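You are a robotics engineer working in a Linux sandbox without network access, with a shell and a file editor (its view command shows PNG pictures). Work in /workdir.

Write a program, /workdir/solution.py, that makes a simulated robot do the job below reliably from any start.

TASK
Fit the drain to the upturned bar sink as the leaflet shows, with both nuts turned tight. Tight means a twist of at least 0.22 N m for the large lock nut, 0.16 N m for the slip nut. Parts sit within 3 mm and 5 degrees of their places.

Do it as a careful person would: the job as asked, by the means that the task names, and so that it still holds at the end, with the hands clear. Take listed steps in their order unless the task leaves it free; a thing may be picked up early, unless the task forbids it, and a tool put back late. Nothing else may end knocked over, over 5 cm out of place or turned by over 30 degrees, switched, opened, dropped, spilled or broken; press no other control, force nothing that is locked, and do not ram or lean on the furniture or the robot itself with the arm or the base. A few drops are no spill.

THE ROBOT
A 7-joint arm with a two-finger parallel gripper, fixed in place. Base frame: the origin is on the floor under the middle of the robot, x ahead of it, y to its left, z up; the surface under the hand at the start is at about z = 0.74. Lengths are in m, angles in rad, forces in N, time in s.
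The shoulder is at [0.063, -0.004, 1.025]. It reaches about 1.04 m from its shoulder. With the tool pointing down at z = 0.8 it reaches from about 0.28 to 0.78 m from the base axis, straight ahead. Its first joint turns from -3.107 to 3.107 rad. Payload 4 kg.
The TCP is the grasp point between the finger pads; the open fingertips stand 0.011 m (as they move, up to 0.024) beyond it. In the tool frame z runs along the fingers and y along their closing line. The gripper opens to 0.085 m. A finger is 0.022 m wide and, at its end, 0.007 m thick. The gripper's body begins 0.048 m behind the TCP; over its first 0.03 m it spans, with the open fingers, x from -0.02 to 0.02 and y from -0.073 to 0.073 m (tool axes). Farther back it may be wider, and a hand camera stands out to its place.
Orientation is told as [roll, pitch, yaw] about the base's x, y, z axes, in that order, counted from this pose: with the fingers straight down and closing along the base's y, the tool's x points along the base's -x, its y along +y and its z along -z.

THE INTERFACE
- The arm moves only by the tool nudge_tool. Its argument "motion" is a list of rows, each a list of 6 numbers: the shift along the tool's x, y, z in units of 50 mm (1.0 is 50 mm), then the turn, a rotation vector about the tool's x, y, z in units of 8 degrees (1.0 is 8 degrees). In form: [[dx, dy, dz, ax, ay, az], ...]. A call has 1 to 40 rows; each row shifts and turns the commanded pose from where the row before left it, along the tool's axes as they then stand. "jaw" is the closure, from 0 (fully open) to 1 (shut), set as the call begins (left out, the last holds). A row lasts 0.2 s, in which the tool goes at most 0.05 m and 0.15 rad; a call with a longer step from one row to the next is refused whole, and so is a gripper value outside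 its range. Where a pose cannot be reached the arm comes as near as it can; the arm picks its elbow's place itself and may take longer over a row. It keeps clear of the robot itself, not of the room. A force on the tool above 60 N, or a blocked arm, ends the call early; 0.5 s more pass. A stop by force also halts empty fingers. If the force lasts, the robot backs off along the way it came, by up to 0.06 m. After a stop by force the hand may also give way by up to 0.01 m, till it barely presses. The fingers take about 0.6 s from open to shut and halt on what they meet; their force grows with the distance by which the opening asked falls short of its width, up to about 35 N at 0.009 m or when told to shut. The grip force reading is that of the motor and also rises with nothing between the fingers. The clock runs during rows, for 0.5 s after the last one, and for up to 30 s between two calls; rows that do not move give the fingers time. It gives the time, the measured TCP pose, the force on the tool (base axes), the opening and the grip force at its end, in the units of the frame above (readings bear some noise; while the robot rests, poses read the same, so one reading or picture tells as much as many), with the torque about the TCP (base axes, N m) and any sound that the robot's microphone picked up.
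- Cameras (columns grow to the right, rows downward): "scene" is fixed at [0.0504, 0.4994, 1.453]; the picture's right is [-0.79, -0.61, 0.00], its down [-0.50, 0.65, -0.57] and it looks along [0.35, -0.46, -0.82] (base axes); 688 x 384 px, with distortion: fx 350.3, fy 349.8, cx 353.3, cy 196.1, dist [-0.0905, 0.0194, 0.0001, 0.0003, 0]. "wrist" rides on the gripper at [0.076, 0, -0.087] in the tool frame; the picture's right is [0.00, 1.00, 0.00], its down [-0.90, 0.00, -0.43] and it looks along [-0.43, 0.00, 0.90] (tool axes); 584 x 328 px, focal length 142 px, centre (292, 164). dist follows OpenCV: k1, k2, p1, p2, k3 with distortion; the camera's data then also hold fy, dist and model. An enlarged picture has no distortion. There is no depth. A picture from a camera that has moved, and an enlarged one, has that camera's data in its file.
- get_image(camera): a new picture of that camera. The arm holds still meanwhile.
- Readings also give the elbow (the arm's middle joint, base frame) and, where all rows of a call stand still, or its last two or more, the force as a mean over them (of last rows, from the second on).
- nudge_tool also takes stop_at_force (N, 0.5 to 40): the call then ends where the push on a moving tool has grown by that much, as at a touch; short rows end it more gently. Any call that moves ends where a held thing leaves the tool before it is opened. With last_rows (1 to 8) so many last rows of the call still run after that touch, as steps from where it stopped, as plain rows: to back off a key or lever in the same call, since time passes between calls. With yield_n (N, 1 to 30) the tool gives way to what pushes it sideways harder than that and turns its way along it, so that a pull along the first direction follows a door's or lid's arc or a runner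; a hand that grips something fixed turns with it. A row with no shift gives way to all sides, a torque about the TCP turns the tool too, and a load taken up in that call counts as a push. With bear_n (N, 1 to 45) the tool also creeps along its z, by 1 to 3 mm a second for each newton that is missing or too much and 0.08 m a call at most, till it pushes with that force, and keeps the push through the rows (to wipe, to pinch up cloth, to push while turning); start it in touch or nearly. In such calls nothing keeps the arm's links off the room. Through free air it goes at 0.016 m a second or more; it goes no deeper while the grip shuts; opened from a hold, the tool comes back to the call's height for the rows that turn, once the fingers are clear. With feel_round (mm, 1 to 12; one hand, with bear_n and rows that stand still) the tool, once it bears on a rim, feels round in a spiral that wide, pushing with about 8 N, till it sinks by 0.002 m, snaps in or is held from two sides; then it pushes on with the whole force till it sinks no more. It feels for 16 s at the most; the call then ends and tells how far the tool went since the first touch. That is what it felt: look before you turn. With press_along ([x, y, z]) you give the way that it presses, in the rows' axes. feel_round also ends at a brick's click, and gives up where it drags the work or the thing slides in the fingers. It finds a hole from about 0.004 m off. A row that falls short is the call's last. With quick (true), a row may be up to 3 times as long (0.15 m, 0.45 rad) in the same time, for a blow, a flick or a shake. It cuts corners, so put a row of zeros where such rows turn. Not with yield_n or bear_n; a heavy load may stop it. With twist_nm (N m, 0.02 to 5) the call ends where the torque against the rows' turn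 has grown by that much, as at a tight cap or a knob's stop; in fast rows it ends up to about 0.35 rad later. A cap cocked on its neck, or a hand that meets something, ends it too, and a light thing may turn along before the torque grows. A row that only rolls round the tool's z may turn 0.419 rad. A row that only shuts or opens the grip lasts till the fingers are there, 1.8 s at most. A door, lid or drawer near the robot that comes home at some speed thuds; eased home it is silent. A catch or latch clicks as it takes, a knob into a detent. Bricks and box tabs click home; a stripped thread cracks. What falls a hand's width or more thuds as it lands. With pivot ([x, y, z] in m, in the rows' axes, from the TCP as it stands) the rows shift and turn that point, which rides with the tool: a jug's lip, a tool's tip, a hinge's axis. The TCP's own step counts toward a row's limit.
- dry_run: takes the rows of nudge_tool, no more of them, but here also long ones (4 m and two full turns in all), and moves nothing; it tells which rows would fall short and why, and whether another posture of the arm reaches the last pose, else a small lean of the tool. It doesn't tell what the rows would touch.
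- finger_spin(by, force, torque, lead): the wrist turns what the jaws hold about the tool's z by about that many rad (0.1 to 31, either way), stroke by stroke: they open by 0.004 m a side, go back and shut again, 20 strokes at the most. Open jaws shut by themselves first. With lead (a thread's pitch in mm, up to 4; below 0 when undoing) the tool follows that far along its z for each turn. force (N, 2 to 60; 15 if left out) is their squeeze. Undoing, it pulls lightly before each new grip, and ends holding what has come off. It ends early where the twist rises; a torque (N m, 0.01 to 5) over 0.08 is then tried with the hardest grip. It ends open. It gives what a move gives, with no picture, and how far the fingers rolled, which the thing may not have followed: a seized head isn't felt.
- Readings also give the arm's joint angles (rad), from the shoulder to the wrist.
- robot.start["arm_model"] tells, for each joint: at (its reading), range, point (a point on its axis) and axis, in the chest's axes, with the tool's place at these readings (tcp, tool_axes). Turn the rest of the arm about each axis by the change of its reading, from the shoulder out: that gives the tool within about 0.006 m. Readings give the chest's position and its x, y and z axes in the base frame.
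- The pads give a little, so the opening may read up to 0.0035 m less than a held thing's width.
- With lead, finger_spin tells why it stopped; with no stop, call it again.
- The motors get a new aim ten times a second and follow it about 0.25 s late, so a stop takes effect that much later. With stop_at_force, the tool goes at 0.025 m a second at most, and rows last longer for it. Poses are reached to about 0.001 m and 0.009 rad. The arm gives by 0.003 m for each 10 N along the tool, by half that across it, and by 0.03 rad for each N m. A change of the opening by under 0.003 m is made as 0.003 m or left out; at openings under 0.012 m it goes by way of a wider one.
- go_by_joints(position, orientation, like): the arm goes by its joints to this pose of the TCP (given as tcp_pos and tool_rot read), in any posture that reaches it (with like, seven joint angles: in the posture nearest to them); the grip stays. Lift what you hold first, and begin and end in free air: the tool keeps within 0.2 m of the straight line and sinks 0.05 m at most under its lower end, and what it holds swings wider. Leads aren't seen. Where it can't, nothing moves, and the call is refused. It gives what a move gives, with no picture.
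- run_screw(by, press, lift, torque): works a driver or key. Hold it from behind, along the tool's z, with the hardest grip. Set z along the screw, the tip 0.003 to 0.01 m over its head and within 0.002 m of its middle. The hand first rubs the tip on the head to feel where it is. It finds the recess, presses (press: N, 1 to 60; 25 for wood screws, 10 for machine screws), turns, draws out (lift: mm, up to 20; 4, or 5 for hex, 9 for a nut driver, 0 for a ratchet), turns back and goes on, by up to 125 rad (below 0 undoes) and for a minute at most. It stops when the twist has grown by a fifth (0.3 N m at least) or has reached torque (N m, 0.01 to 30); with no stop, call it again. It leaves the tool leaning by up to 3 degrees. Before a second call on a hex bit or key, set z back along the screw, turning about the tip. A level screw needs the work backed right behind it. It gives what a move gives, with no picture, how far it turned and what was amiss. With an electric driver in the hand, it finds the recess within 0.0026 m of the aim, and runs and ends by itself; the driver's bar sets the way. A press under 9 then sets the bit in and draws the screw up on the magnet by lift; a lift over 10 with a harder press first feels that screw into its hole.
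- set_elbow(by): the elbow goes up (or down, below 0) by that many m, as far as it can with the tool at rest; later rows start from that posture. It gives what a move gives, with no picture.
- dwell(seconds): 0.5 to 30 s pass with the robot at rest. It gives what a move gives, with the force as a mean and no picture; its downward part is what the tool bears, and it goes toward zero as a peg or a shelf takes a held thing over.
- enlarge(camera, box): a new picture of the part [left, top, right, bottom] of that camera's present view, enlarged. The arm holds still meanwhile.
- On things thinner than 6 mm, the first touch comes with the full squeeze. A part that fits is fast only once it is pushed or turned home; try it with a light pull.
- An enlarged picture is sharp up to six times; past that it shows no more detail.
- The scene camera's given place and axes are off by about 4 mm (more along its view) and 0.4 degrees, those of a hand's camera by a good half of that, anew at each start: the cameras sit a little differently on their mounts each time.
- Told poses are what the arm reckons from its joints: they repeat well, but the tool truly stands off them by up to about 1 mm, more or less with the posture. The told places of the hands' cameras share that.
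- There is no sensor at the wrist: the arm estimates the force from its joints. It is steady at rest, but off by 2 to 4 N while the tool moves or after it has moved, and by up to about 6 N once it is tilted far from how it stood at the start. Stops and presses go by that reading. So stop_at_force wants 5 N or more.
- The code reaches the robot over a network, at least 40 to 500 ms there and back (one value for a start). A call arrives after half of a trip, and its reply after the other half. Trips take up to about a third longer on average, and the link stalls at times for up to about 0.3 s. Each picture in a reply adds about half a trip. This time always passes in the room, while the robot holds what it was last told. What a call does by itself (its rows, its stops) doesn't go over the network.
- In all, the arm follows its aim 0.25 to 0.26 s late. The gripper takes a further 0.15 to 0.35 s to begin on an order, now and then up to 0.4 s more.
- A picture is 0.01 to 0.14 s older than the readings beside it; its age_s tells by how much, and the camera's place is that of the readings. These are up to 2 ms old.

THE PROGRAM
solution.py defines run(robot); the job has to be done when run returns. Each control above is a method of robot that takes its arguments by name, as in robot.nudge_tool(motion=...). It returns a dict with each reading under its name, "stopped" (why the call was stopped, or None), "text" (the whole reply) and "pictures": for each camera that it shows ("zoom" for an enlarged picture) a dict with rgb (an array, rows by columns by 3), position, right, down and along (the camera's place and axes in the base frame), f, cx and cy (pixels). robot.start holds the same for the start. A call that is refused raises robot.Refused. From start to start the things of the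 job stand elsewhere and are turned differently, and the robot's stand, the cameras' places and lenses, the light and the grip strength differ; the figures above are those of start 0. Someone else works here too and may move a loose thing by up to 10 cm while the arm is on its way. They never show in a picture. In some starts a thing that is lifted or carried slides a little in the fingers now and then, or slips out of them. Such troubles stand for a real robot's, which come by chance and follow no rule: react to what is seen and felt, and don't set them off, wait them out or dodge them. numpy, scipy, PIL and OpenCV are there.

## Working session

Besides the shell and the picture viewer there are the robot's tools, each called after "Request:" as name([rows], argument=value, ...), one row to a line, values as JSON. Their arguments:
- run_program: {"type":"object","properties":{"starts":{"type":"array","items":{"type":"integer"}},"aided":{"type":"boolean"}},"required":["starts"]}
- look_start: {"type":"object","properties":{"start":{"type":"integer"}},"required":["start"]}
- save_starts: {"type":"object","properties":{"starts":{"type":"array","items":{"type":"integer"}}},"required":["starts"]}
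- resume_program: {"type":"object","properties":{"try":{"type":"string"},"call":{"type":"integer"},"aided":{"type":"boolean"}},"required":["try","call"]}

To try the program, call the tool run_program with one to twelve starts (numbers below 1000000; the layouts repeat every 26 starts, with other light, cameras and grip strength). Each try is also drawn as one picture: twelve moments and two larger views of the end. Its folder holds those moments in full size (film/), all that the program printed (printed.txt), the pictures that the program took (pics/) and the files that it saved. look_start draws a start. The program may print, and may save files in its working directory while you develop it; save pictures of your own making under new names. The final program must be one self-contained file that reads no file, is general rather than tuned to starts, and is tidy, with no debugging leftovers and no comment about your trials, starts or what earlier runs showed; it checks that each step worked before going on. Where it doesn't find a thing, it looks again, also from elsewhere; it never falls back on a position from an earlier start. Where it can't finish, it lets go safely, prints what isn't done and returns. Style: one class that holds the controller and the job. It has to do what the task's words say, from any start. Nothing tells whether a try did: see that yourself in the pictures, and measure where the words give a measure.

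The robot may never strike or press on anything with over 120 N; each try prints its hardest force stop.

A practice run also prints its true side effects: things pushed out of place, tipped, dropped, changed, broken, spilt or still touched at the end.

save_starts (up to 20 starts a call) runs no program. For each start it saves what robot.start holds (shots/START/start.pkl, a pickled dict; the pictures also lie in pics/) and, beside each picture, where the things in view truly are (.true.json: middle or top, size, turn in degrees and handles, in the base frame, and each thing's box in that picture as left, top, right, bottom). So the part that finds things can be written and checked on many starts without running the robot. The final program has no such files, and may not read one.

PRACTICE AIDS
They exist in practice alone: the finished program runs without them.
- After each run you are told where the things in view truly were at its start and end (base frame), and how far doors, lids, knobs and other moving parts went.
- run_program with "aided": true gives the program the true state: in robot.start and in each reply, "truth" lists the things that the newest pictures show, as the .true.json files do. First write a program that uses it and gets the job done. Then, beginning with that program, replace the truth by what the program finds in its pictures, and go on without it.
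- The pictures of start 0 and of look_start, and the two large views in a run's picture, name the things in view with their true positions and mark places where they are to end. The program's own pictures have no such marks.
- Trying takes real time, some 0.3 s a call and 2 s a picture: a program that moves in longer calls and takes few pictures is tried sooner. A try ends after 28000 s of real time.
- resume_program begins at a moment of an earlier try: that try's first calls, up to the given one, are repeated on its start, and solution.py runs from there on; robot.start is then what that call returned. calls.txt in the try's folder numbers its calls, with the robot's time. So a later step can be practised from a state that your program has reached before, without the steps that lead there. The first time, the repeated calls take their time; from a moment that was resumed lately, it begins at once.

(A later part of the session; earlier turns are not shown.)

```bash
cd /workdir && cat src/room.py src/job.py
```

```text
    # ---------------------------------------------------------------- keeping clear

    def hand(self, gap):
        """The hand as balls (x, y, z, radius) in tool axes."""
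        tip, shut = self.tip(gap), 1 - gap / 0.085
        finger = grid(span(0.011, 0.0055), gap / 2 + np.array([0, 0.007]), tip - np.array([0, 0.012, 0.028]), [0])
        link = np.linspace([0.008, gap / 2 + 0.017, tip - 0.045, 0.012],
                           [0.008, 0.062 - 0.007 * shut, -0.085 + 0.02 * shut, 0.012], 4)
        side = np.vstack([finger, link, link * [-1, 1, 1, 1], [[0.06, 0.035, -0.15, 0.02]]])
        palm = grid(span(0.02, 0.01), span(0.03, 0.01), [-0.048], [0])
        body = grid([0], [0], np.linspace(-0.12, -0.31, 6), [0.046])
        boxes = [[0.085, 0, -0.095, 0.022], [-0.045, 0, -0.108, 0.025]]
        return np.vstack([side, side * [1, -1, 1, 1], palm, body, boxes])

    def on_board(self, points):
        """Distances from the drain along and across the board."""
        return abs((points - self.middle) @ self.board_axes)[..., :2]

    def support(self, points):
        """The height of what a thing would lie on at these places."""
        flat = self.on_board(points)
        return np.select([(flat < 0.1).all(-1), (flat < BOARD_HALF).all(-1)], [SINK, BOARD], TABLE)

    @staticmethod
    def from_box(excess):
        """Distance from a convex solid, given by how far points lie beyond each of its bounds."""
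        excess = np.stack(excess, -1)
        return np.linalg.norm(np.maximum(excess, 0), axis=-1) + np.minimum(excess.max(-1), 0)

    def clearance(self, balls, radii, things, cylinders=(), leaflet_sides=(-1, 1)):
        """Least distance of each set of balls from the sink, the leaflet, and the things and cylinders given."""
        flat, z = self.on_board(balls), balls[..., 2]
        distances = [self.from_box([self.from_box([flat[..., 0] - 0.075, flat[..., 1] - 0.075]) - 0.033, z - SINK])]
        for side in leaflet_sides:
            across = side * (balls - self.middle) @ self.board_axes[:, 1]
            distances.append(self.from_box([0.94 * (0.168 - across) + 0.34 * (z - TABLE), z - TABLE - 0.27,
                                            flat[..., 0] - 0.28, across - 0.38]))
        for centre, axis, radius, half in [*cylinders, *((*pose, part.radius, part.height / 2) for part, pose in things)]:
            along = (balls - centre) @ axis
            distances.append(self.from_box([np.linalg.norm(balls - centre - along[..., None] * axis, axis=-1) - radius,
                                            abs(along) - half]))
        return (np.min(distances, 0) - radii).min(-1)

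    def plan_grip(self, part, pose, shunned, spare=14):
        """The grip on a lying part that best suits the arm's reach and the room around it."""
        centre, axis = pose
        frame, opening = tilt(UP, axis), (part.width + spare) * MM
        beside = (-25.2 * MM, 25.2 * MM) if part is GASKET else (0,)
        choices = grid(span(1.9, 0.1), np.radians(np.arange(0, 51, 5)), np.arange(len(part.tips)), beside)
        grips = []
        for swing, lean, level, side in choices:
            R = frame @ attitude(bearing(centre) + swing, lean)
            tips = part.tips[int(level)]
            bears = max(part.bears, tips + 1)
            pads = centre + (bears * MM - part.height / 2) * axis + side * R[:, 1]
            grips.append((pads - (self.tip(part.width * MM) - (bears - tips) * MM / np.cos(lean)) * R[:, 2], R))
        p, R = (np.array(column) for column in zip(*grips))
        hand = np.vstack([self.hand(opening), self.hand(part.width * MM)])
        balls = p[:, None] + hand[:, :3] @ R.transpose(0, 2, 1)
        across = (centre - self.middle) @ self.board_axes[:, 1]
        room = self.clearance(balls, hand[:, 3], [thing for name, thing in self.loose.items() if name != part.name],
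                              self.fixtures, [side for side in (-1, 1) if side * across < 0.16])
        floor = (balls[..., 2] - hand[:, 3] - self.support(balls)).min(1)
        reach = np.linalg.norm(p + 0.04 * UP - WRIST_TO_TCP * R[..., 2] - SHOULDER, axis=1)
        swing, lean, level, _ = choices.T
        cost = (0.3 * swing ** 2 + 4 * lean + level + 4 * np.exp(-room / (4 * MM))
                + np.exp((reach - WRIST_REACH) / 0.012)
                + 0.3 * (1 - R[..., 1] @ self.R[:, 1]) + 5 * np.linalg.norm((p - self.p)[:, :2], axis=1))
        for earlier in shunned:
            cost += 0.5 * (abs(R[..., 1] @ earlier[:, 1]) > 0.93)
        cost[(room < MM) | (floor < 0.5 * MM) | (reach > WRIST_REACH)] = np.inf
        if np.isinf(cost.min()):
            if spare > 6:
                return self.plan_grip(part, pose, shunned, 6)
            raise RuntimeError(f"the hand cannot get at the {part.name}")
        best = cost.argmin()
        return SimpleNamespace(p=p[best], R=R[best], lean=lean[best], opening=opening)

    # ---------------------------------------------------------------- the job

    def hover_camera(self, point, back, heading):
        """Put the camera high over a point, short of it by some way, looking down."""
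        R = attitude(heading, CAMERA_PLUMB)
        p = point - back * unit(R[:, 0] * [1, 1, 0]) - R @ CAMERA_AT
        self.travel(np.append(p[:2], TRAVEL + 0.01), R)

    def find_sink(self):
        """Find the board and the drain in its middle, from one lookout after another."""
        self.jaws(0.085)
        for toward in (0.0, -0.7, 0.7, -1.4, 1.4):
            try:
                self.take_posture(toward)
                self.middle, self.board_axes = self.find_board(
                    self.view_of(self.robot.get_image(camera="wrist")["pictures"]["wrist"]))
                centre = self.middle + (SINK + DRAIN.height / 2) * UP
                self.hover_camera(centre, 0.09, bearing(centre))
                pose = self.locate(self.look(centre, 0.055), DRAIN, [(centre, UP)], 0.016, upright=True)
                if pose:
                    return self.calibrate(pose[0])
            except self.mishaps as error:
                print(f"Trouble in looking for the sink: {error}.")
        raise RuntimeError("the sink was not found")

    def calibrate(self, centre):
        """Work out how the camera sits on its mount, and where the drain is, from views round the drain."""
        spread = np.array([2 * MM] * 3 + [0.004] * 3 + [0.02, 0.02, 0.5 * MM])
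        centre = np.append(centre[:2], SINK + DRAIN.height / 2)
        equations, misses = [np.diag(0.3 * MM / spread)], [np.zeros(9)]
        for swing, lean, height in ((0, 0.2, 0.16), (-1.4, 0, 0.06), (0, 0, 0.06), (1.4, 0, 0.06)):
            self.move(centre + height * UP, attitude(bearing(centre) + swing, lean))
            view = self.look(centre, 0.04)
            pose = self.locate(view, DRAIN, [(centre, UP)], 0.008, upright=True)
            if pose:
                equations.append(np.hstack([view.R, np.cross(view.R.T, pose[0] - view.eye).T, -np.eye(3)]))
                misses.append(centre - pose[0])
        if len(equations) < 4:
            raise RuntimeError("the drain could not be measured")
        solution = np.linalg.lstsq(np.vstack(equations), np.concatenate(misses), rcond=None)[0]
        self.mount, centre = solution[:6], centre + solution[6:]
        self.middle = centre * [1, 1, 0]
        self.fitted = [(DRAIN, (centre, UP))]
        for out in np.vstack([self.board_axes.T[:2], -self.board_axes.T[:2]]):
            self.fixtures.append((self.middle + 0.132 * out + (BOARD + 5 * MM) * UP, np.cross(UP, out), 7 * MM, 0.052))

    def survey(self, place, back=0.05, swing=0.0, tipped=None):
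        """Look down on a place and note the loose parts there; one of them may also be sought tipped over."""
        self.jaws(0.085)
        self.hover_camera(place, back, bearing(place) + swing)
        view, found = self.look(np.append(place[:2], BOARD), 0.19), {}
        fits = [(share, part, pose) for part in ORDER[len(self.fitted) - 1:]
                for share, pose in self.search(view, part, place)]
        if tipped:
            fits += [(share, tipped, pose) for share, pose in self.search(view, tipped, place, leaning([13, 25], 8))]
        for _, part, pose in sorted(fits, key=lambda fit: -fit[0]):
            if part.name not in found and all(np.linalg.norm((pose[0] - centre)[:2]) > 0.02
                                              for _, (centre, _) in found.values()):
                found[part.name] = part, pose
        for ring in RINGS:
            if ring.name in found and ring.name not in self.loose:
                self.note_fixtures(ring, found[ring.name][1][0])
        self.loose.update(found)
        return found

    def note_fixtures(self, ring, centre):
        """Each ring lies on two rails, and a peg stands across the drain from the gasket's."""
        along, across = self.board_axes.T[:2]
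        foot = np.append(centre[:2], BOARD + RAIL / 2)
        self.fixtures += [(foot + side * across, along, RAIL / 2, 0.037) for side in (-0.018, 0.018)]
        if ring is GASKET:
            self.fixtures.append((np.append(2 * self.middle[:2] - centre[:2], BOARD), UP, 0.013, 0.01))

    def find(self, part):
        """Find a loose part: where it was last seen, else at the board's ends, else all round the sink."""
        along, across = self.board_axes.T[:2]
        places = [self.middle + WING * along, self.middle - WING * along]
        if part.name in self.loose:
            last = self.loose[part.name][1][0]
            places.sort(key=lambda place: np.linalg.norm(place - last))
            places.insert(0, last)
        looks = [(places[0], 0.05, 0.0, None), *((place, 0.02, 0.5, part) for place in places),
                 *((place, 0.05, -0.5, part) for place in [*places, self.middle - 0.1 * across, self.middle + 0.1 * across])]
        for look in looks:
            if part.name in self.survey(*look):
                return self.loose[part.name][1]
        raise RuntimeError(f"the {part.name} was not found")

    def measure_lying(self, part, pose, slack):
        """A close look at a part where it lies."""
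        view = self.look(pose[0], max(part.radius, part.height / 2) + slack)
        pose = self.locate(view, part, [pose, *((pose[0], axis) for axis in leaning([0, 14], 8))], slack)
        if pose is None or not self.has_tint(view, part, pose):
            raise RuntimeError(f"the {part.name} is no longer where it was")
        return pose if slant(pose[1]) > 5 else self.refine(view, part, (pose[0], UP), upright=True)[0]

    def holds(self, part):
        return abs(self.gap / MM - part.width) < 3

    def grip(self, part):
        self.jaws((part.width - part.squeeze) * MM)
        if not self.holds(part):
            raise RuntimeError(f"the fingers did not get the {part.name}")

    def pick(self, part, shunned):
        pose = self.find(part)
        grip = self.plan_grip(part, pose, shunned)
        self.jaws(grip.opening)
        above = part.height - min(part.tips) * MM + 0.025
        self.travel(grip.p + above * UP, grip.R)
        pose = self.measure_lying(part, pose, 0.012)
        self.loose[part.name] = part, pose
        grip = self.plan_grip(part, pose, shunned)
        self.move(grip.p + above * UP, grip.R)
        shunned.append(grip.R)
        if not self.steer(grip.p, grip.R, np.zeros(3), above - 0.015, 3):
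            raise RuntimeError(f"something is in the way of the {part.name}")
        centre, axis = self.measure_lying(part, pose, 0.006)
        if np.linalg.norm(centre - pose[0]) > 3 * MM:
            raise RuntimeError(f"the {part.name} has shifted")
        centre = self.R.T @ (centre - self.p)
        if part is not GASKET:
            centre[1] = 0
        self.grip(part)
        self.held = SimpleNamespace(part=part, centre=centre, axis=self.R.T @ axis, grip=grip)
        self.move(grip.p + 0.02 * UP)
        self.measure_held()

    def measure_held(self, others=()):
        """See how the part sits in the fingers now."""
        held, part = self.held, self.held.part
        if not self.holds(part):
            raise RuntimeError(f"the {part.name} slipped out of the fingers")
        centre, axis = self.p + self.R @ held.centre, self.R @ held.axis
        view = self.look(centre, max(part.radius, part.height / 2) + 0.008)
        swung = [(centre, turn(angle * self.R[:, 1]) @ axis) for angle in span(0.42, 0.07)]
        pose = self.locate(view, part, swung, 0.008, others)
        if pose is None or (pose[0] - self.p) @ self.R[:, 2] > self.tip(self.gap) + part.height / 2:
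            raise RuntimeError(f"the {part.name} is not seen in the fingers")
        held.centre, held.axis = self.R.T @ (pose[0] - self.p), self.R.T @ pose[1]

    def holding_at(self, foot, heading):
        """The tool pose that stands the held part upright with its foot at a point."""
        R = attitude(heading, self.held.grip.lean)
        R = tilt(R @ self.held.axis, UP) @ R
        return foot + self.held.part.height / 2 * UP - R @ self.held.centre, R

    def measure_fitted(self, index):
        """The pose of the drain or of a part on it, as the camera sees it from here."""
        part, (centre, _) = self.fitted[index]
        others = [thing for thing in self.fitted if thing[0] is not part]
        if self.held:
            others.append((self.held.part, (self.p + self.R @ self.held.centre, self.R @ self.held.axis)))
        view = self.look(centre, max(part.radius, part.height / 2) + 0.012)
        pose = self.locate(view, part, [(centre, UP)], 0.004, others, upright=part is not TAILPIECE)
        if pose is None:
            raise RuntimeError(f"the {part.name} is not seen in its place")
        return pose

    def place(self, part):
        """Bring the held part down over or into what takes it, as far as the fingers can go, and let go."""
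        taker = -1 if part in (TAILPIECE, SLIP_NUT) else 0
        top = max(pose[0][2] + thing.height / 2 for thing, pose in self.fitted)
        for heading in bearing(self.middle) + np.array([0.0, 0.5, -0.5, 0.2]):
            aside = self.middle + turn(heading * UP) @ [-0.05, 0.035, 0] + (top + 0.02) * UP
            p, R = self.holding_at(aside, heading)
            self.travel(p, R, p[2])
            self.measure_held()
            self.move(*self.holding_at(aside, heading))
            centre, axis = self.measure_fitted(taker)
            mouth = centre + self.fitted[taker][0].height / 2 * axis
            self.move(*self.holding_at(mouth + 0.012 * UP, heading))
            self.measure_held(self.fitted)
            entry, R = self.holding_at(mouth + (SINK + (part.meets + 1.5) * MM - top) * UP, heading)
            heights = entry[2] + np.arange(part.home - part.meets - 2.5, 60, 0.25) * MM
            hand = self.hand(self.gap)
            balls = entry + (heights - entry[2])[:, None, None] * UP + hand[:, :3] @ R.T
            lowest = heights[np.argmax(self.clearance(balls, hand[:, 3], self.fitted) > 1.2 * MM)]
            entry[2] = max(entry[2], lowest)
            if not self.steer(entry, R, self.held.centre - part.height / 2 * self.held.axis, 0.008, 3):
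                continue
            if entry[2] > lowest:
                self.feel(self.aim[0] + (lowest - entry[2]) * UP, 9)
            if self.p[2] - lowest < (9 if part is LOCK_NUT else 2.5) * MM:
                return self.release()
        raise RuntimeError(f"the {part.name} would not go on")

    def release(self):
        width, self.held = self.held.part.width, None
        self.jaws((width + 14) * MM)
        self.move(self.aim[0] + 0.03 * UP)

    def put_back(self):
        """Set a held part down where it came from, open the hand and lift it."""
        if self.held and self.holds(self.held.part):
            grip = self.held.grip
            self.travel(grip.p + 0.02 * UP, grip.R, TRAVEL + 0.03)
            self.feel(grip.p, 8)
        if self.held:
            self.release()
        elif self.gap < 0.07:
            self.jaws(self.gap + 0.012)
        self.rise()

    def inspect(self, part):
        """How a part sits on the drain: its pose and its height above home in mm, or None if it isn't there."""
        home = self.middle + (SINK + part.home * MM + part.height / 2) * UP
        top = max(home[2] + part.height / 2, *(pose[0][2] + thing.height / 2 for thing, pose in self.fitted))
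        guesses = [(home + rise * MM * UP, UP) for rise in ((0, 5, 10) if part in NUTS else (0,))]
        if part in RINGS:
            guesses += [(home + rise * MM * UP, axis) for rise in (8, 15, 22) for axis in leaning([0, 12, 24], 12)]
        for swing in (0.0, 0.8):
            self.move(self.middle + (top + 0.035) * UP, attitude(bearing(self.middle) + swing))
            view = self.look(home + 0.008 * UP, max(part.radius, part.height / 2) + 0.014)
            pose = self.locate(view, part, guesses, 0.005, self.fitted)
            if pose and self.has_tint(view, part, pose):
                return pose, (pose[0][2] - home[2]) / MM
        return None

    def push_down(self, part, pose):
        """Press on a ring that hangs on the drain's shoulder, spread the fingers to draw it off, and push it home."""
        toward = bearing(self.middle)
        high_side = np.arctan2(-pose[1][1], -pose[1][0])
        R = attitude(toward + wrap(2 * (high_side + np.pi / 2 - toward)) / 2)
        press = self.middle + (SINK + 20 * MM + part.height + self.tip(0.041)) * UP
        seat = SINK + part.home * MM + part.height + self.tip(0.049)
        self.jaws(0.041)
        self.move(press + 0.03 * UP, R)
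        if self.steer(press + 0.012 * UP, R, np.zeros(3), 0.008, 2):
            self.feel(self.aim[0] - 0.012 * UP, 25)
            self.jaws(0.049)
            self.feel(np.append(self.aim[0][:2], seat), 25)
        self.jaws(0.07)
        self.move(press + 0.03 * UP)

    def swing_nut(self, part, centre, start, end, rows, pitch=0.0, **options):
        """Swing the hand about a nut's axis between headings counted from the outward one, following a pitch."""
        return self.send([self.nut_pose(part, centre + (swing - start) / (2 * np.pi) * pitch * UP, swing)
                          for swing in np.linspace(start, end, rows + 1)[1:]], **options)

    def nut_pose(self, part, centre, swing):
        """The tool pose that grips a nut on the drain; by the pipe, the hand has to lean to keep its palm clear."""
        lean, pads = (0.61, [1, 0, 13]) if part is SLIP_NUT else (0.0, [0, 0, 16.5])
        R = attitude(bearing(self.middle) + swing, lean)
        return centre - R @ pads * MM, R

    def bears_twist(self, part, centre, swing):
        """Turn a gripped nut on in small steps. Tells whether it twice running holds the hand back hard enough."""
        held_back = 0
        for step in np.arange(swing - 0.025, max(swing - 0.6, -STROKE - 0.25), -0.025):
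            self.send([self.nut_pose(part, centre, step)] * 2)
            twist = (self.moment + np.cross(self.p - centre, self.force))[2]
            lag = wrap(heading_of(self.R) - heading_of(self.aim[1]))
            held_back = held_back + 1 if twist > TIGHT and lag > WIND_UP else 0
            if held_back == 2:
                return True
        return False

    def tighten(self, part, centre):
        """Run a nut down its thread stroke by stroke. Tells whether it has come tight."""
        opening, tight = (part.width + 12) * MM, False
        lowest = SINK + (part.home - 0.5) * MM + part.height / 2
        self.jaws(opening)
        p, R = self.nut_pose(part, centre, STROKE)
        self.travel(p - 0.07 * R[:, 2], R, self.p[2])
        self.move(p - 0.02 * R[:, 2])
        if self.feel(p, 12):
            raise RuntimeError(f"the hand cannot get round the {part.name}")
        swing = STROKE
        for _ in range(int((centre[2] - lowest) / PITCH * np.pi / STROKE) + 4):
            if swing < STROKE:
                self.swing_nut(part, centre, swing, STROKE, int((STROKE - swing) / 0.14) + 1)
            self.grip(part)
            pitch = PITCH if centre[2] > lowest else 0.0
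            stopped = self.swing_nut(part, centre, STROKE, -STROKE, 32, pitch, twist_nm=0.4)
            swing = wrap(heading_of(self.R) - bearing(self.middle))
            centre = centre - (STROKE - swing) / (2 * np.pi) * pitch * UP
            tight = stopped and self.bears_twist(part, centre, swing)
            swing = wrap(heading_of(self.aim[1]) - bearing(self.middle))
            self.jaws(opening)
            if tight:
                break
        self.move(self.aim[0] - 0.07 * self.aim[1][:, 2])
        self.rise(self.aim[0][2] + 0.02)
        return tight

    def seat(self, part):
        """See that a part is on the drain, and bring it home if it isn't yet."""
        tight = part not in NUTS
        for _ in range(5):
            seen = self.inspect(part)
            if seen is None:
                return False
            pose, above = seen
            if tight and abs(above) < 2 and slant(pose[1]) < (9 if part is GASKET else 4):
                self.fitted.append((part, pose))
                del self.loose[part.name]
                return True
            if part in RINGS:
                self.push_down(part, pose)
            elif part in NUTS:
                tight = self.tighten(part, pose[0])
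        return False

    def fit(self, part):
        """Fetch a part and bring it home; after a mishap, see where it has got to and go on from there."""
        shunned, carried = [], False
        for _ in range(8):
            try:
                self.take_posture(bearing(self.middle))
                if carried and self.seat(part):
                    return
                self.pick(part, shunned)
                carried = True
                self.place(part)
                if self.seat(part):
                    return
                print(f"The {part.name} is not in its place.")
            except self.mishaps as error:
                print(f"Trouble with the {part.name}: {error}.")
                self.put_back()
        raise RuntimeError(f"the {part.name} could not be fitted")

    def work(self):
        try:
            self.find_sink()
            for side in (-1, 1):
                self.survey(self.middle + side * WING * self.board_axes[:, 0])
            for part in ORDER:
                self.fit(part)
            print("The drain is fitted and both nuts are tight.")
        except self.mishaps as error:
            print(f"Stopped: {error}. Not done:", ", ".join(part.name for part in ORDER[max(len(self.fitted) - 1, 0):]))
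        self.put_back()


def run(robot):
    DrainFitter(robot).work()
```

```bash
cd /workdir && cat src/vision.py src/dev.py tmp/mk.sh tmp/ring1.py tmp/sum.sh build.sh tmp/ed.py tmp/off.py tmp/dsheet.py; ls; ls runs | tail -5; ls runs/035 runs/035/* | head -80
```

```text
    # ---------------------------------------------------------------- seeing

    @staticmethod
    def project(view, points):
        seen = (points - view.eye) @ view.axes.T
        return view.centre + view.f * seen[..., :2] / np.maximum(seen[..., 2:], 0.01)

    @staticmethod
    def sample(image, pixels):
        """Bilinear samples of an image at a 2-d array of pixel positions; zero outside it."""
        return cv2.remap(image, pixels.astype(np.float32), None, cv2.INTER_LINEAR)

    def view_of(self, picture):
        """A picture with its corrected camera, its gradients, and its thin edges as vectors of doubled angle."""
        smooth = cv2.GaussianBlur(picture["rgb"].astype(np.float32), (0, 0), 0.8)
        gx, gy = (cv2.Sobel(smooth, cv2.CV_32F, *order) / 8 for order in ((1, 0), (0, 1)))
        thin = cv2.Canny((gx * 16).astype(np.int16), (gy * 16).astype(np.int16), 24, 48, L2gradient=True)
        doubled = np.stack([(gx ** 2 - gy ** 2).sum(2), 2 * (gx * gy).sum(2)], -1)
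        axes = np.array([picture["right"], picture["down"], picture["along"]])
        return SimpleNamespace(rgb=smooth, gx=gx, gy=gy, lines=unit(doubled + 1e-6) * (thin > 0)[..., None],
                               eye=picture["position"] + self.R @ self.mount[:3],
                               axes=axes @ turn(self.R @ self.mount[3:]).T, f=picture["f"],
                               centre=np.array([picture["cx"], picture["cy"]]), p=self.p, R=self.R, gap=self.gap)

    def look(self, point, half):
        """An enlarged picture that shows half a width around a point."""
        lens = self.robot.start["pictures"]["wrist"]
        seen = CAMERA_AXES @ (self.R.T @ (point - self.p) - CAMERA_AT)
        size = np.array(lens["rgb"].shape[1::-1])
        extent = min(lens["f"] * half / max(seen[2], 0.03), size[1] / 2)
        middle = np.clip(size / 2 + lens["f"] * seen[:2] / max(seen[2], 0.03), extent, size - extent)
        box = [*np.maximum(middle - extent, 0).tolist(), *np.minimum(middle + extent, size).tolist()]
        return self.view_of(self.robot.enlarge(camera="wrist", box=box)["pictures"]["zoom"])

    @staticmethod
    def within(part, pose, points):
        offset = points - pose[0]
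        z = offset @ pose[1]
        r = np.sqrt(np.maximum((offset ** 2).sum(-1) - z ** 2, 0))
        return part.section[np.clip(z * 1e4 + 600.5, 0, 1199).astype(int), np.minimum(r * 1e4 + 0.5, 499).astype(int)]

    def outline(self, view, part, pose, others=(), count=60):
        """Points and tangents of those edges of a part that neither it nor the others hide."""
        centre, axis = pose
        frame = tilt(UP, axis)
        eye = frame.T @ (view.eye - centre)
        index, angle = grid(np.arange(len(part.corners)), np.arange(count) * 2 * np.pi / count).T
        profile = np.hstack([part.corners, part.outward])[index.astype(int)]
        flank = np.zeros(len(angle), bool)
        for (r, low), (same, high) in zip(part.corners, part.corners[1:]):
            if r == same and high - low > 0.03 and np.hypot(*eye[:2]) > 1.3 * r:
                z, side = grid(np.linspace(low, high, count // 2), [-1, 1]).T
                profile = np.vstack([profile, np.stack([0 * z + r, z, 0 * z + 1, 0 * z], 1)])
                angle = np.append(angle, np.arctan2(eye[1], eye[0]) + side * np.arccos(r / np.hypot(*eye[:2])))
                flank = np.append(flank, side != 0)
        radial = np.stack([np.cos(angle), np.sin(angle), 0 * angle], 1) @ frame.T
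        points = centre + profile[:, :1] * radial + profile[:, 1:2] * axis
        tangents = np.where(flank[:, None], axis, np.cross(axis, radial))
        clear = points + 0.2 * MM * (profile[:, 2:3] * radial + profile[:, 3:] * axis)
        rays = clear[:, None] + unit(view.eye - clear)[:, None] * SIGHT_STEPS[:, None]
        hidden = np.any([self.within(*thing, rays).any(1) for thing in [(part, pose), *others]], 0)
        return points[~hidden], tangents[~hidden]

    def in_sight(self, view, points):
        """Which points lie inside the picture and not behind a finger."""
        pixels = self.project(view, points)
        visible = ((pixels > 3) & (pixels < np.array(view.rgb.shape[1::-1]) - 4)).all(1)
        eye, ends = (view.eye - view.p) @ view.R, (points - view.p) @ view.R
        for side in (-1, 1):
            inner = view.gap / 2 - 0.5 * MM
            box = np.array([[-0.012, side * inner, -0.06], [0.012, side * (inner + 0.012), self.tip(view.gap)]])
            cuts = (box[:, None] - eye) / (ends - eye + 1e-9)
            visible &= cuts.min(0).max(1) > np.minimum(cuts.max(0).min(1), 1)
        return visible

    def normals(self, view, points, tangents):
        along = unit(self.project(view, points + tangents * MM) - self.project(view, points) + 1e-9)
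        return along[:, ::-1] * [-1, 1]

    def agreement(self, view, points, tangents, shifts, tolerance):
        """For each shift of an outline, the share of it that lies on picture edges running its way."""
        if len(points) < 20:
            return np.zeros(len(shifts))
        blur = max(0.8, tolerance * view.f / ((points.mean(0) - view.eye) @ view.axes[2]))
        lines = cv2.GaussianBlur(view.lines, (0, 0), blur) * (2.5 * blur)
        nx, ny = self.normals(view, points, tangents).T
        doubled = np.stack([nx ** 2 - ny ** 2, 2 * nx * ny], 1)
        scores = []
        for some in np.array_split(shifts, len(shifts) // 4000 + 1):
            found = self.sample(lines, self.project(view, points + some[:, None]))
            scores.append(np.clip((found * doubled).sum(2), -0.5, 1).mean(1))
        return np.concatenate(scores)

    def nearest_edges(self, view, points, normals, window):
        """Distance in pixels along each normal to the likeliest picture edge, and whether there is one."""
        steps = np.linspace(-window, window, 25)
        pixels = self.project(view, points)[:, None] + steps[:, None] * normals[:, None]
        gx, gy = self.sample(view.gx, pixels), self.sample(view.gy, pixels)
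        across = np.linalg.norm(gx * normals[:, None, :1] + gy * normals[:, None, 1:], axis=2)
        square = across ** 2 > 0.85 * (gx ** 2 + gy ** 2).sum(2)
        before, here, after = across[:, :-2], across[:, 1:-1], across[:, 2:]
        peak = (here >= before) & (here > after) & (here > 2) & square[:, 1:-1]
        merit = peak * np.sqrt(here) * np.exp(-2 * (steps[1:-1] / window) ** 2)
        best = np.arange(len(points)), merit.argmax(1)
        vertex = 0.5 * (before - after)[best] / np.minimum((before - 2 * here + after)[best], -1e-6)
        return steps[1:-1][best[1]] + np.clip(vertex, -0.5, 0.5) * (steps[1] - steps[0]), peak[best]

    def refine(self, view, part, pose, others=(), upright=False):
        """Fit a part's pose to the picture's edges. Gives the pose and the share of the outline that was found."""
        centre, axis = pose
        pixel = ((centre - view.eye) @ view.axes[2]) / view.f
        stiffness = np.diag([1e4] * 3 + [1e10 if upright else 30.0] * 3)
        for window in (1.5, 1.5, 1.0, 1.0, 0.7, 0.6, 0.6):
            points, tangents = self.outline(view, part, (centre, axis), others, count=90)
            visible = self.in_sight(view, points)
            if visible.sum() < max(30, len(points) / 2):
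                return pose, 0.0
            points, normals = points[visible], self.normals(view, points, tangents)[visible]
            window = max(window * MM / pixel, 2.0)
            miss, found = self.nearest_edges(view, points, normals, window)
            pixels = self.project(view, points)
            slide = np.stack([((self.project(view, points + d) - pixels) * normals).sum(1)
                              for d in np.eye(3) * 1e-5], 1) / 1e-5
            jacobian = np.hstack([slide, np.cross(points - centre, slide)])
            step = np.zeros(6)
            for _ in range(3):
                weighted = jacobian.T * found / (1 + ((miss - jacobian @ step) / (0.25 * window)) ** 2)
                step = np.linalg.solve(weighted @ jacobian + stiffness, weighted @ miss)
            centre, axis = centre + step[:3], turn(step[3:]) @ axis
        close = np.exp(-((miss - jacobian @ step) / max(1.0, 0.3 * MM / pixel)) ** 2)
        return (centre, axis), np.mean(found * close)

    def locate(self, view, part, guesses, slack, others=(), upright=False):
        """A part's pose within some slack of the best of several guesses, or None if it isn't there."""
        sight = tilt(UP, unit(view.eye - guesses[0][0]))
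        shifts = grid(span(slack, 0.7 * MM), span(slack, 0.7 * MM), span(slack, 4 * MM)) @ sight.T
        ranked = []
        for centre, axis in guesses:
            scores = self.agreement(view, *self.outline(view, part, (centre, axis), others, count=36), shifts, 0.5 * MM)
            ranked.append((scores.max(), (centre + shifts[scores.argmax()], axis)))
        ranked.sort(key=lambda entry: -entry[0])
        pose, share = max((self.refine(view, part, guess, others, upright) for _, guess in ranked[:6]),
                          key=lambda fit: fit[1])
        return pose if share > part.least else None

    def has_tint(self, view, part, pose):
        centre, axis = pose
        ring = np.array(leaning([90], 24)) @ tilt(UP, axis).T
        face = self.sample(view.rgb, self.project(view, centre + part.height / 2 * axis + part.face * ring[None]))
        return part.tint(*(np.median(face[0], 0) + 1) / np.median(view.rgb))

    def search(self, view, part, around, axes=(UP,)):
        """Likely poses of a part that lies anywhere in the surroundings of a place, as (share found, pose)."""
        places, scores, tried = [], [], []
        for axis in axes:
            rest = part.height / 2 * abs(axis[2]) + part.radius * np.hypot(*axis[:2])
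            rest += RAIL if part in RINGS else 0
            for tile in around + grid(span(0.16, 0.08), span(0.16, 0.08), [0]):
                spots = tile + grid(span(0.04, 2 * MM), span(0.04, 2 * MM), [0])
                spots[:, 2] = self.support(spots) + rest
                centre = spots[len(spots) // 2]
                outline = self.outline(view, part, (centre, axis), count=20)
                rating = self.agreement(view, *outline, spots - centre, 1.2 * MM)
                best = np.argsort(rating)[-60:]
                places.extend(spots[best])
                scores.extend(rating[best])
                tried.extend([axis] * len(best))
        places, scores, fits = np.array(places), np.array(scores), []
        for _ in range(8):
            best = scores.argmax()
            scores[np.linalg.norm(places - places[best], axis=1) < 0.012] = -1
            pose, share = self.refine(view, part, (places[best], tried[best]), upright=len(axes) == 1)
            if share > part.least and np.linalg.norm(pose[0] - places[best]) < 0.02 and self.has_tint(view, part, pose):
                sight, rest = pose[0] - view.eye, places[best][2] - self.support(places[best])
                for level in (SINK, BOARD, TABLE):
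                    centre = view.eye + sight * (level + rest - view.eye[2]) / sight[2]
                    if self.support(centre) >= level:
                        break
                fits.append((share, (centre, pose[1])))
        return fits

    def find_board(self, view):
        """The middle and the axes of the likeliest outline of the board with the sink's rim on it."""
        points, tangents = [], []
        for half in (BOARD_HALF, np.array([0.125, 0.125])):
            for along, across in ((0, 1), (1, 0)):
                for place, side in grid(span(half[along] - 0.02, 0.025), [-1, 1]):
                    points.append(place * np.eye(3)[along] + side * half[across] * np.eye(3)[across])
                    tangents.append(np.eye(3)[along])
        middle, angle = self.p * [1, 1, 0] + 0.15 * self.R[:, 0] * [1, 1, 0], 0.0
        for half, step, swing in ((0.5, 0.008, np.pi / 2), (0.016, 0.002, 0.06)):
            shifts, ranked = grid(span(half, step), span(half, step), [0]), []
            for guess in angle + span(swing, 5 * step):
                axes = turn(guess * UP)
                scores = self.agreement(view, middle + BOARD * UP + points @ axes.T, tangents @ axes.T, shifts, step)
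                ranked.append((scores.max(), middle + shifts[scores.argmax()], guess))
            _, middle, angle = max(ranked, key=lambda entry: entry[0])
        return middle, turn(angle * UP)



import pickle, time, os
F = lambda a, n=1: np.round(np.array(a, float), n).tolist()
class Log(DrainFitter):
    count = 0
    truth = {}
    t = 0
    def say(self, *a):
        with open('log.txt', 'a') as f: print('%3d %5.0f' % (self.calls, self.t), *a, file=f)
    def __init__(self, robot):
        outer = self; self.calls = 0
        class Proxy:
            start = dict(robot.start, pictures=robot.start.get('pictures') if 'wrist' in (robot.start.get('pictures') or {}) else pickle.load(open('/workdir/shots/22/start.pkl', 'rb'))['pictures']); Refused = robot.Refused
            def __getattr__(s, name):
                def call(**k):
                    r = getattr(robot, name)(**k); outer.calls += 1
                    for t in r.get('truth') or []: outer.truth[t['name']] = t
                    outer.t = r.get('time', outer.t); outer.last = r
                    for line in r['text'].split('\n'):
                        if any(w in line for w in ('sound', 'heard', 'out of reach', 'crack', 'thud', 'click')): outer.say('  TEXT', line[:160])
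                    if r.get('stopped'): outer.say('  STOP', r['stopped'][:200], F(r.get('tcp_pos', 0), 4), F(r.get('force', 0)), F(r.get('moment', 0), 2), r.get('grip_width'))
                    return r
                return call
        super().__init__(Proxy())
    def view_of(self, picture):
        view = super().view_of(picture); view.n = self.calls
        pickle.dump(dict(pic=picture, p=self.p, R=self.R, gap=self.gap, mount=self.mount, middle=self.middle, board_axes=self.board_axes, truth=dict(self.truth)), open('v_%03d.pkl' % view.n, 'wb'))
        return view
    def refine(self, *a, **k):
        r = super().refine(*a, **k); self.shares.append(r[1]); self.poses.append(r[0]); return r
    shares = []; poses = []
    def locate(self, view, part, guesses, slack, others=(), **k):
        centre = guesses[0][0]
        self.shares = []; self.poses = []
        r = super().locate(view, part, guesses, slack, others, **k); b = self.poses[int(np.argmax(self.shares))]
        self.say('  loc', part.name, 'OK ' if r else 'BAD', '%.2f' % max(self.shares), F(b[0] * 1e3), 'd', F((b[0] - centre) * 1e3), 'slant %.1f' % slant(b[1]))
        with open('fits.pkl', 'ab') as f: pickle.dump(dict(n=view.n, part=part.name, centre=centre, guesses=guesses, slack=slack, others=[(o.name, q) for o, q in others], k=k, pose=b, share=max(self.shares), ok=bool(r)), f)
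        return r
    def survey(self, *a, **k):
        found = super().survey(*a, **k)
        self.say('survey', {n[:5]: F(self.loose[n][1][0] * 1e3, 0) for n in found}); return found
    def calibrate(self, c):
        super().calibrate(c); self.say('mount', F(self.mount * 1e3), 'drain', F(self.fitted[0][1][0] * 1e3), 'board %.1f' % np.degrees(np.arctan2(*self.board_axes[1::-1, 0])))
    def plan_grip(self, part, pose, *a):
        g = super().plan_grip(part, pose, *a)
        self.say('grip', part.name, F(g.p * 1e3), 'open %.0f swing %.1f lean %.0f' % (g.opening * 1e3, wrap(np.arctan2(g.R[0, 1], -g.R[1, 1]) - bearing(pose[0])), np.degrees(g.lean))); return g
    def steer(self, p, R, point, *a):
        r = super().steer(p, R, point, *a); self.say('  steer err', F((self.p + self.R @ point - p - R @ point) * 1e3, 2), 'F', F(self.force)); return r
    def feel(self, p, force):
        r = super().feel(p, force)
        if force != 10: self.say('  feel', r, 'off', F((self.p - p) * 1e3, 2), 'F', F(self.force))
        return r
    def measure_held(self, *a):
        c = self.held.centre; super().measure_held(*a); r = np.linalg.norm(self.held.centre - c); self.say('  held', F(self.held.centre * 1e3), F(np.degrees(self.held.axis[:2])), 'gap %.1f moved %.1f' % (self.gap * 1e3, r * 1e3)); return r
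    def swing_nut(self, part, centre, start, end, *a, **k):
        r = super().swing_nut(part, centre, start, end, *a, **k)
        self.say('  swing %.2f -> %.2f at %.3f' % (start, end, wrap(heading_of(self.R) - bearing(self.middle))), 'z %.1f' % (centre[2] * 1e3), 'off', F((self.p - self.aim[0]) * 1e3), 'Mz %.2f' % self.moment[2], 'F', F(self.force), 'gap %.1f' % (self.gap * 1e3)); return r
    def bears_twist(self, part, centre, swing):
        tw = []; send = self.send
        def spy(*a, **k):
            r = send(*a, **k); tw.append('%.2f/%d/%.1f' % ((self.moment + np.cross(self.p - centre, self.force))[2], 1e3 * wrap(heading_of(self.R) - heading_of(self.aim[1])), self.gap * 1e3)); return r
        self.send = spy
        try: r = super().bears_twist(part, centre, swing)
        finally: del self.send
        self.say('  TWIST', r, ' '.join(tw)); return r
    def has_tint(self, view, part, pose):
        r = super().has_tint(view, part, pose)
        if not r and not self.searching: self.say('  NO TINT', part.name)
        return r
    searching = False
    def search(self, *a, **k):
        self.searching = True
        try: return super().search(*a, **k)
        finally: self.searching = False
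    def jaws(self, w):
        super().jaws(w); self.say('  jaws %.0f -> %.1f Mz %.2f' % (w * 1e3, self.gap * 1e3, self.moment[2]))
    def fit(self, part):
        self.say('=====', part.name); self.save(); super().fit(part)
    def seat(self, part):
        self.save(); return super().seat(part)
    def save(self):
        pickle.dump(dict(mount=self.mount, middle=self.middle, board_axes=self.board_axes, fixtures=self.fixtures, loose={n: v[1] for n, v in self.loose.items()}, fitted=[(p.name, q) for p, q in self.fitted], aim=self.aim), open('s_%03d.pkl' % self.calls, 'wb'))
    def restore(self, f):
        d = pickle.load(open(f, 'rb')); P = {p.name: p for p in (DRAIN, *ORDER)}
        self.__dict__.update(d); self.loose = {n: (P[n], q) for n, q in d['loose'].items()}; self.fitted = [(P[n], q) for n, q in d['fitted']]
        if self.aim is None: self.aim = self.p, self.R
    def put_back(self):
        import sys; self.say('PUT BACK', sys.exc_info()[1], {k[:5]: v.get('centre') for k, v in self.truth.items()}); super().put_back()
def run(robot):
    Log(robot).work()
cd /workdir; ./build.sh dev; echo "STATE='/workdir/runs/$1'" >> solution.py; cat $2 >> solution.py

def run(robot):
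    o = Log(robot); o.find_sink()
    for side in (-1, 1):
        o.survey(o.middle + side * WING * o.board_axes[:, 0])
    along, across = o.board_axes.T[:2]
    g0, f0 = (o.loose[p.name][1][0].copy() for p in RINGS)
    out = unit((g0 - f0) * [1, 1, 0]); wing = unit((f0 - o.middle) * [1, 1, 0])
    top = o.middle + SINK * UP
    plan = [(GASKET, np.append(g0[:2], BOARD + RAIL) + 0.024 * out), (GASKET, np.append(g0[:2], BOARD + RAIL) + 0.03 * wing),
            (GASKET, top - 0.057 * wing + 0.0 * out), (FIBER_RING, np.append(f0[:2], BOARD + RAIL) + 0.026 * out),
            (FIBER_RING, np.append(f0[:2], BOARD + RAIL) - 0.02 * wing), (FIBER_RING, top + 0.06 * wing), (FIBER_RING, top + 0.06 * out), 
            (FIBER_RING, np.append(f0[:2], TABLE) + 0.12 * wing), (FIBER_RING, np.append(f0[:2], BOARD + RAIL)), (GASKET, np.append(g0[:2], BOARD + RAIL))]
    for part, foot in plan:
        shunned = []
        for k in range(4):
            try:
                o.take_posture(bearing(o.middle)); o.save()
                o.pick(part, shunned)
                p, R = o.holding_at(foot + 0.008 * UP, bearing(foot))
                o.travel(p + 0.02 * UP, R); o.measure_held()
                o.feel(p, 8); o.release(); o.rise()
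                o.survey(foot)
                t = [v for n, v in o.truth.items() if part.name in n][0]
                o.say('SET', part.name, 'tries', k + 1, t['centre'], t['tilt'])
                break
            except o.mishaps as e:
                o.say('FAILED', part.name, e); o.put_back()
cd /workdir; for d in runs/$1_*; do echo "## $d"; grep -E 'PUT|BAD|TWIST|TINT|TEXT|STOP|moved [2-9]|moved [1-9][0-9]' $d/log.txt | grep -v 'PUT BACK None\|the torque grew' | sed 's/; the commanded pose[^[]*/ /; s/ on the tool changed by as much as was asked//; s/ {.*//; s/TWIST \(True\|False\) .* \([^ ]* [^ ]*\)$/TWIST \1 .. \2/' | cut -c1-150; done
cd /workdir; cat src/head.py src/parts.py src/moving.py src/vision.py src/room.py src/job.py > core.py
if [ "$1" = dev ]; then cat core.py src/dev.py > solution.py; else cp core.py solution.py; fi
python3 -m py_compile solution.py
def sub(f,a,b):
    f='/workdir/src/'+f+'.py'; s=open(f).read(); assert s.count(a)==1,(f,a,s.count(a)); open(f,'w').write(s.replace(a,b))
def method(f,name,new):
    import re
    f='/workdir/src/'+f+'.py'; s=open(f).read(); m=re.search(r'(    @staticmethod\n)?    def %s\(.*?\n\n(?=    def |    @|    #|\n|\Z)'%name,s,re.S); assert m,name
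    open(f,'w').write(s[:m.start()]+(new.strip('\n')+'\n\n' if new else '')+s[m.end():])
import sys,pickle,glob,time; sys.path.insert(0,'/workdir')
from core import *
import core
PARTS={p.name:p for p in (DRAIN,*ORDER)}
TN={'rubber gasket':'rubber gasket','fiber ring':'fiber ring','lock nut':'large lock nut','collared washer':'collared washer','tailpiece':'flanged tailpiece','slip nut':'slip nut'}
def load(f):
    d=pickle.load(open(f,'rb')); o=DrainFitter.__new__(DrainFitter); o.p,o.R,o.gap=d['p'],d['R'],d['gap']; o.mount=d.get('mount',np.zeros(6)); o.middle=d.get('middle'); o.board_axes=d.get('board_axes'); o.loose={}; o.fixtures=[]
    w=o.view_of(d['pic']); w.raw=d['pic']['rgb']; w.truth=d['truth']; return o,w
def fits(run):
    out=[]
    with open(run+'/fits.pkl','rb') as f:
        while True:
            try: out.append(pickle.load(f))
            except EOFError: return out
def draw(o,w,things,text='',k=1.5):
    im=cv2.resize(np.ascontiguousarray(w.raw[:,:,::-1]),None,fx=k,fy=k,interpolation=cv2.INTER_CUBIC)
    for part,pose,others in things:
        P,T=o.outline(w,part,pose,others,40); P=P[o.in_sight(w,P)]
        for u in o.project(w,P): cv2.circle(im,tuple(np.round((u*k+(k-1)/2)*8).astype(int).tolist()),7,(255,0,255),-1,cv2.LINE_AA,3)
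    cv2.putText(im,text,(int(k*125),18),0,0.55,(0,255,255),2); return im
def sheet(out,ims,cols,crop=True):
    ims=[i[:,int(i.shape[1]*.2):int(i.shape[1]*.8)] for i in ims] if crop else list(ims)
    while len(ims)%cols: ims.append(np.zeros_like(ims[0]))
    cv2.imwrite(out,np.vstack([np.hstack(ims[i:i+cols]) for i in range(0,len(ims),cols)]))
import cv2,pickle,numpy as np,sys
out,cols,h=sys.argv[1],int(sys.argv[2]),int(sys.argv[3]); ims=[]
for f in sys.argv[4:]:
    im=np.ascontiguousarray(pickle.load(open(f,'rb'))['pic']['rgb'][:,:,::-1]); im=cv2.resize(im,(int(im.shape[1]*h/im.shape[0]),h),interpolation=cv2.INTER_AREA if im.shape[0]>h else cv2.INTER_CUBIC)
    cv2.putText(im,f.split('/')[-2][9:]+' '+f.split('/')[-1][2:-4],(4,14),0,0.45,(0,255,255),1); ims.append(im)
while len(ims)%cols: ims.append(np.zeros_like(ims[0]))
cv2.imwrite(out,np.vstack([np.hstack(ims[i:i+cols]) for i in range(0,len(ims),cols)]))
__pycache__
base.py
build.sh
core.py
e1.py
e2.py
motion.py
pics
runs
shots
solution.py
src
start0
tmp
034_start99
035_start83
035_start85
035_start90
035_start94ls: cannot access 'runs/035': No such file or directory
ls: cannot access 'runs/035/*': No such file or directory
```

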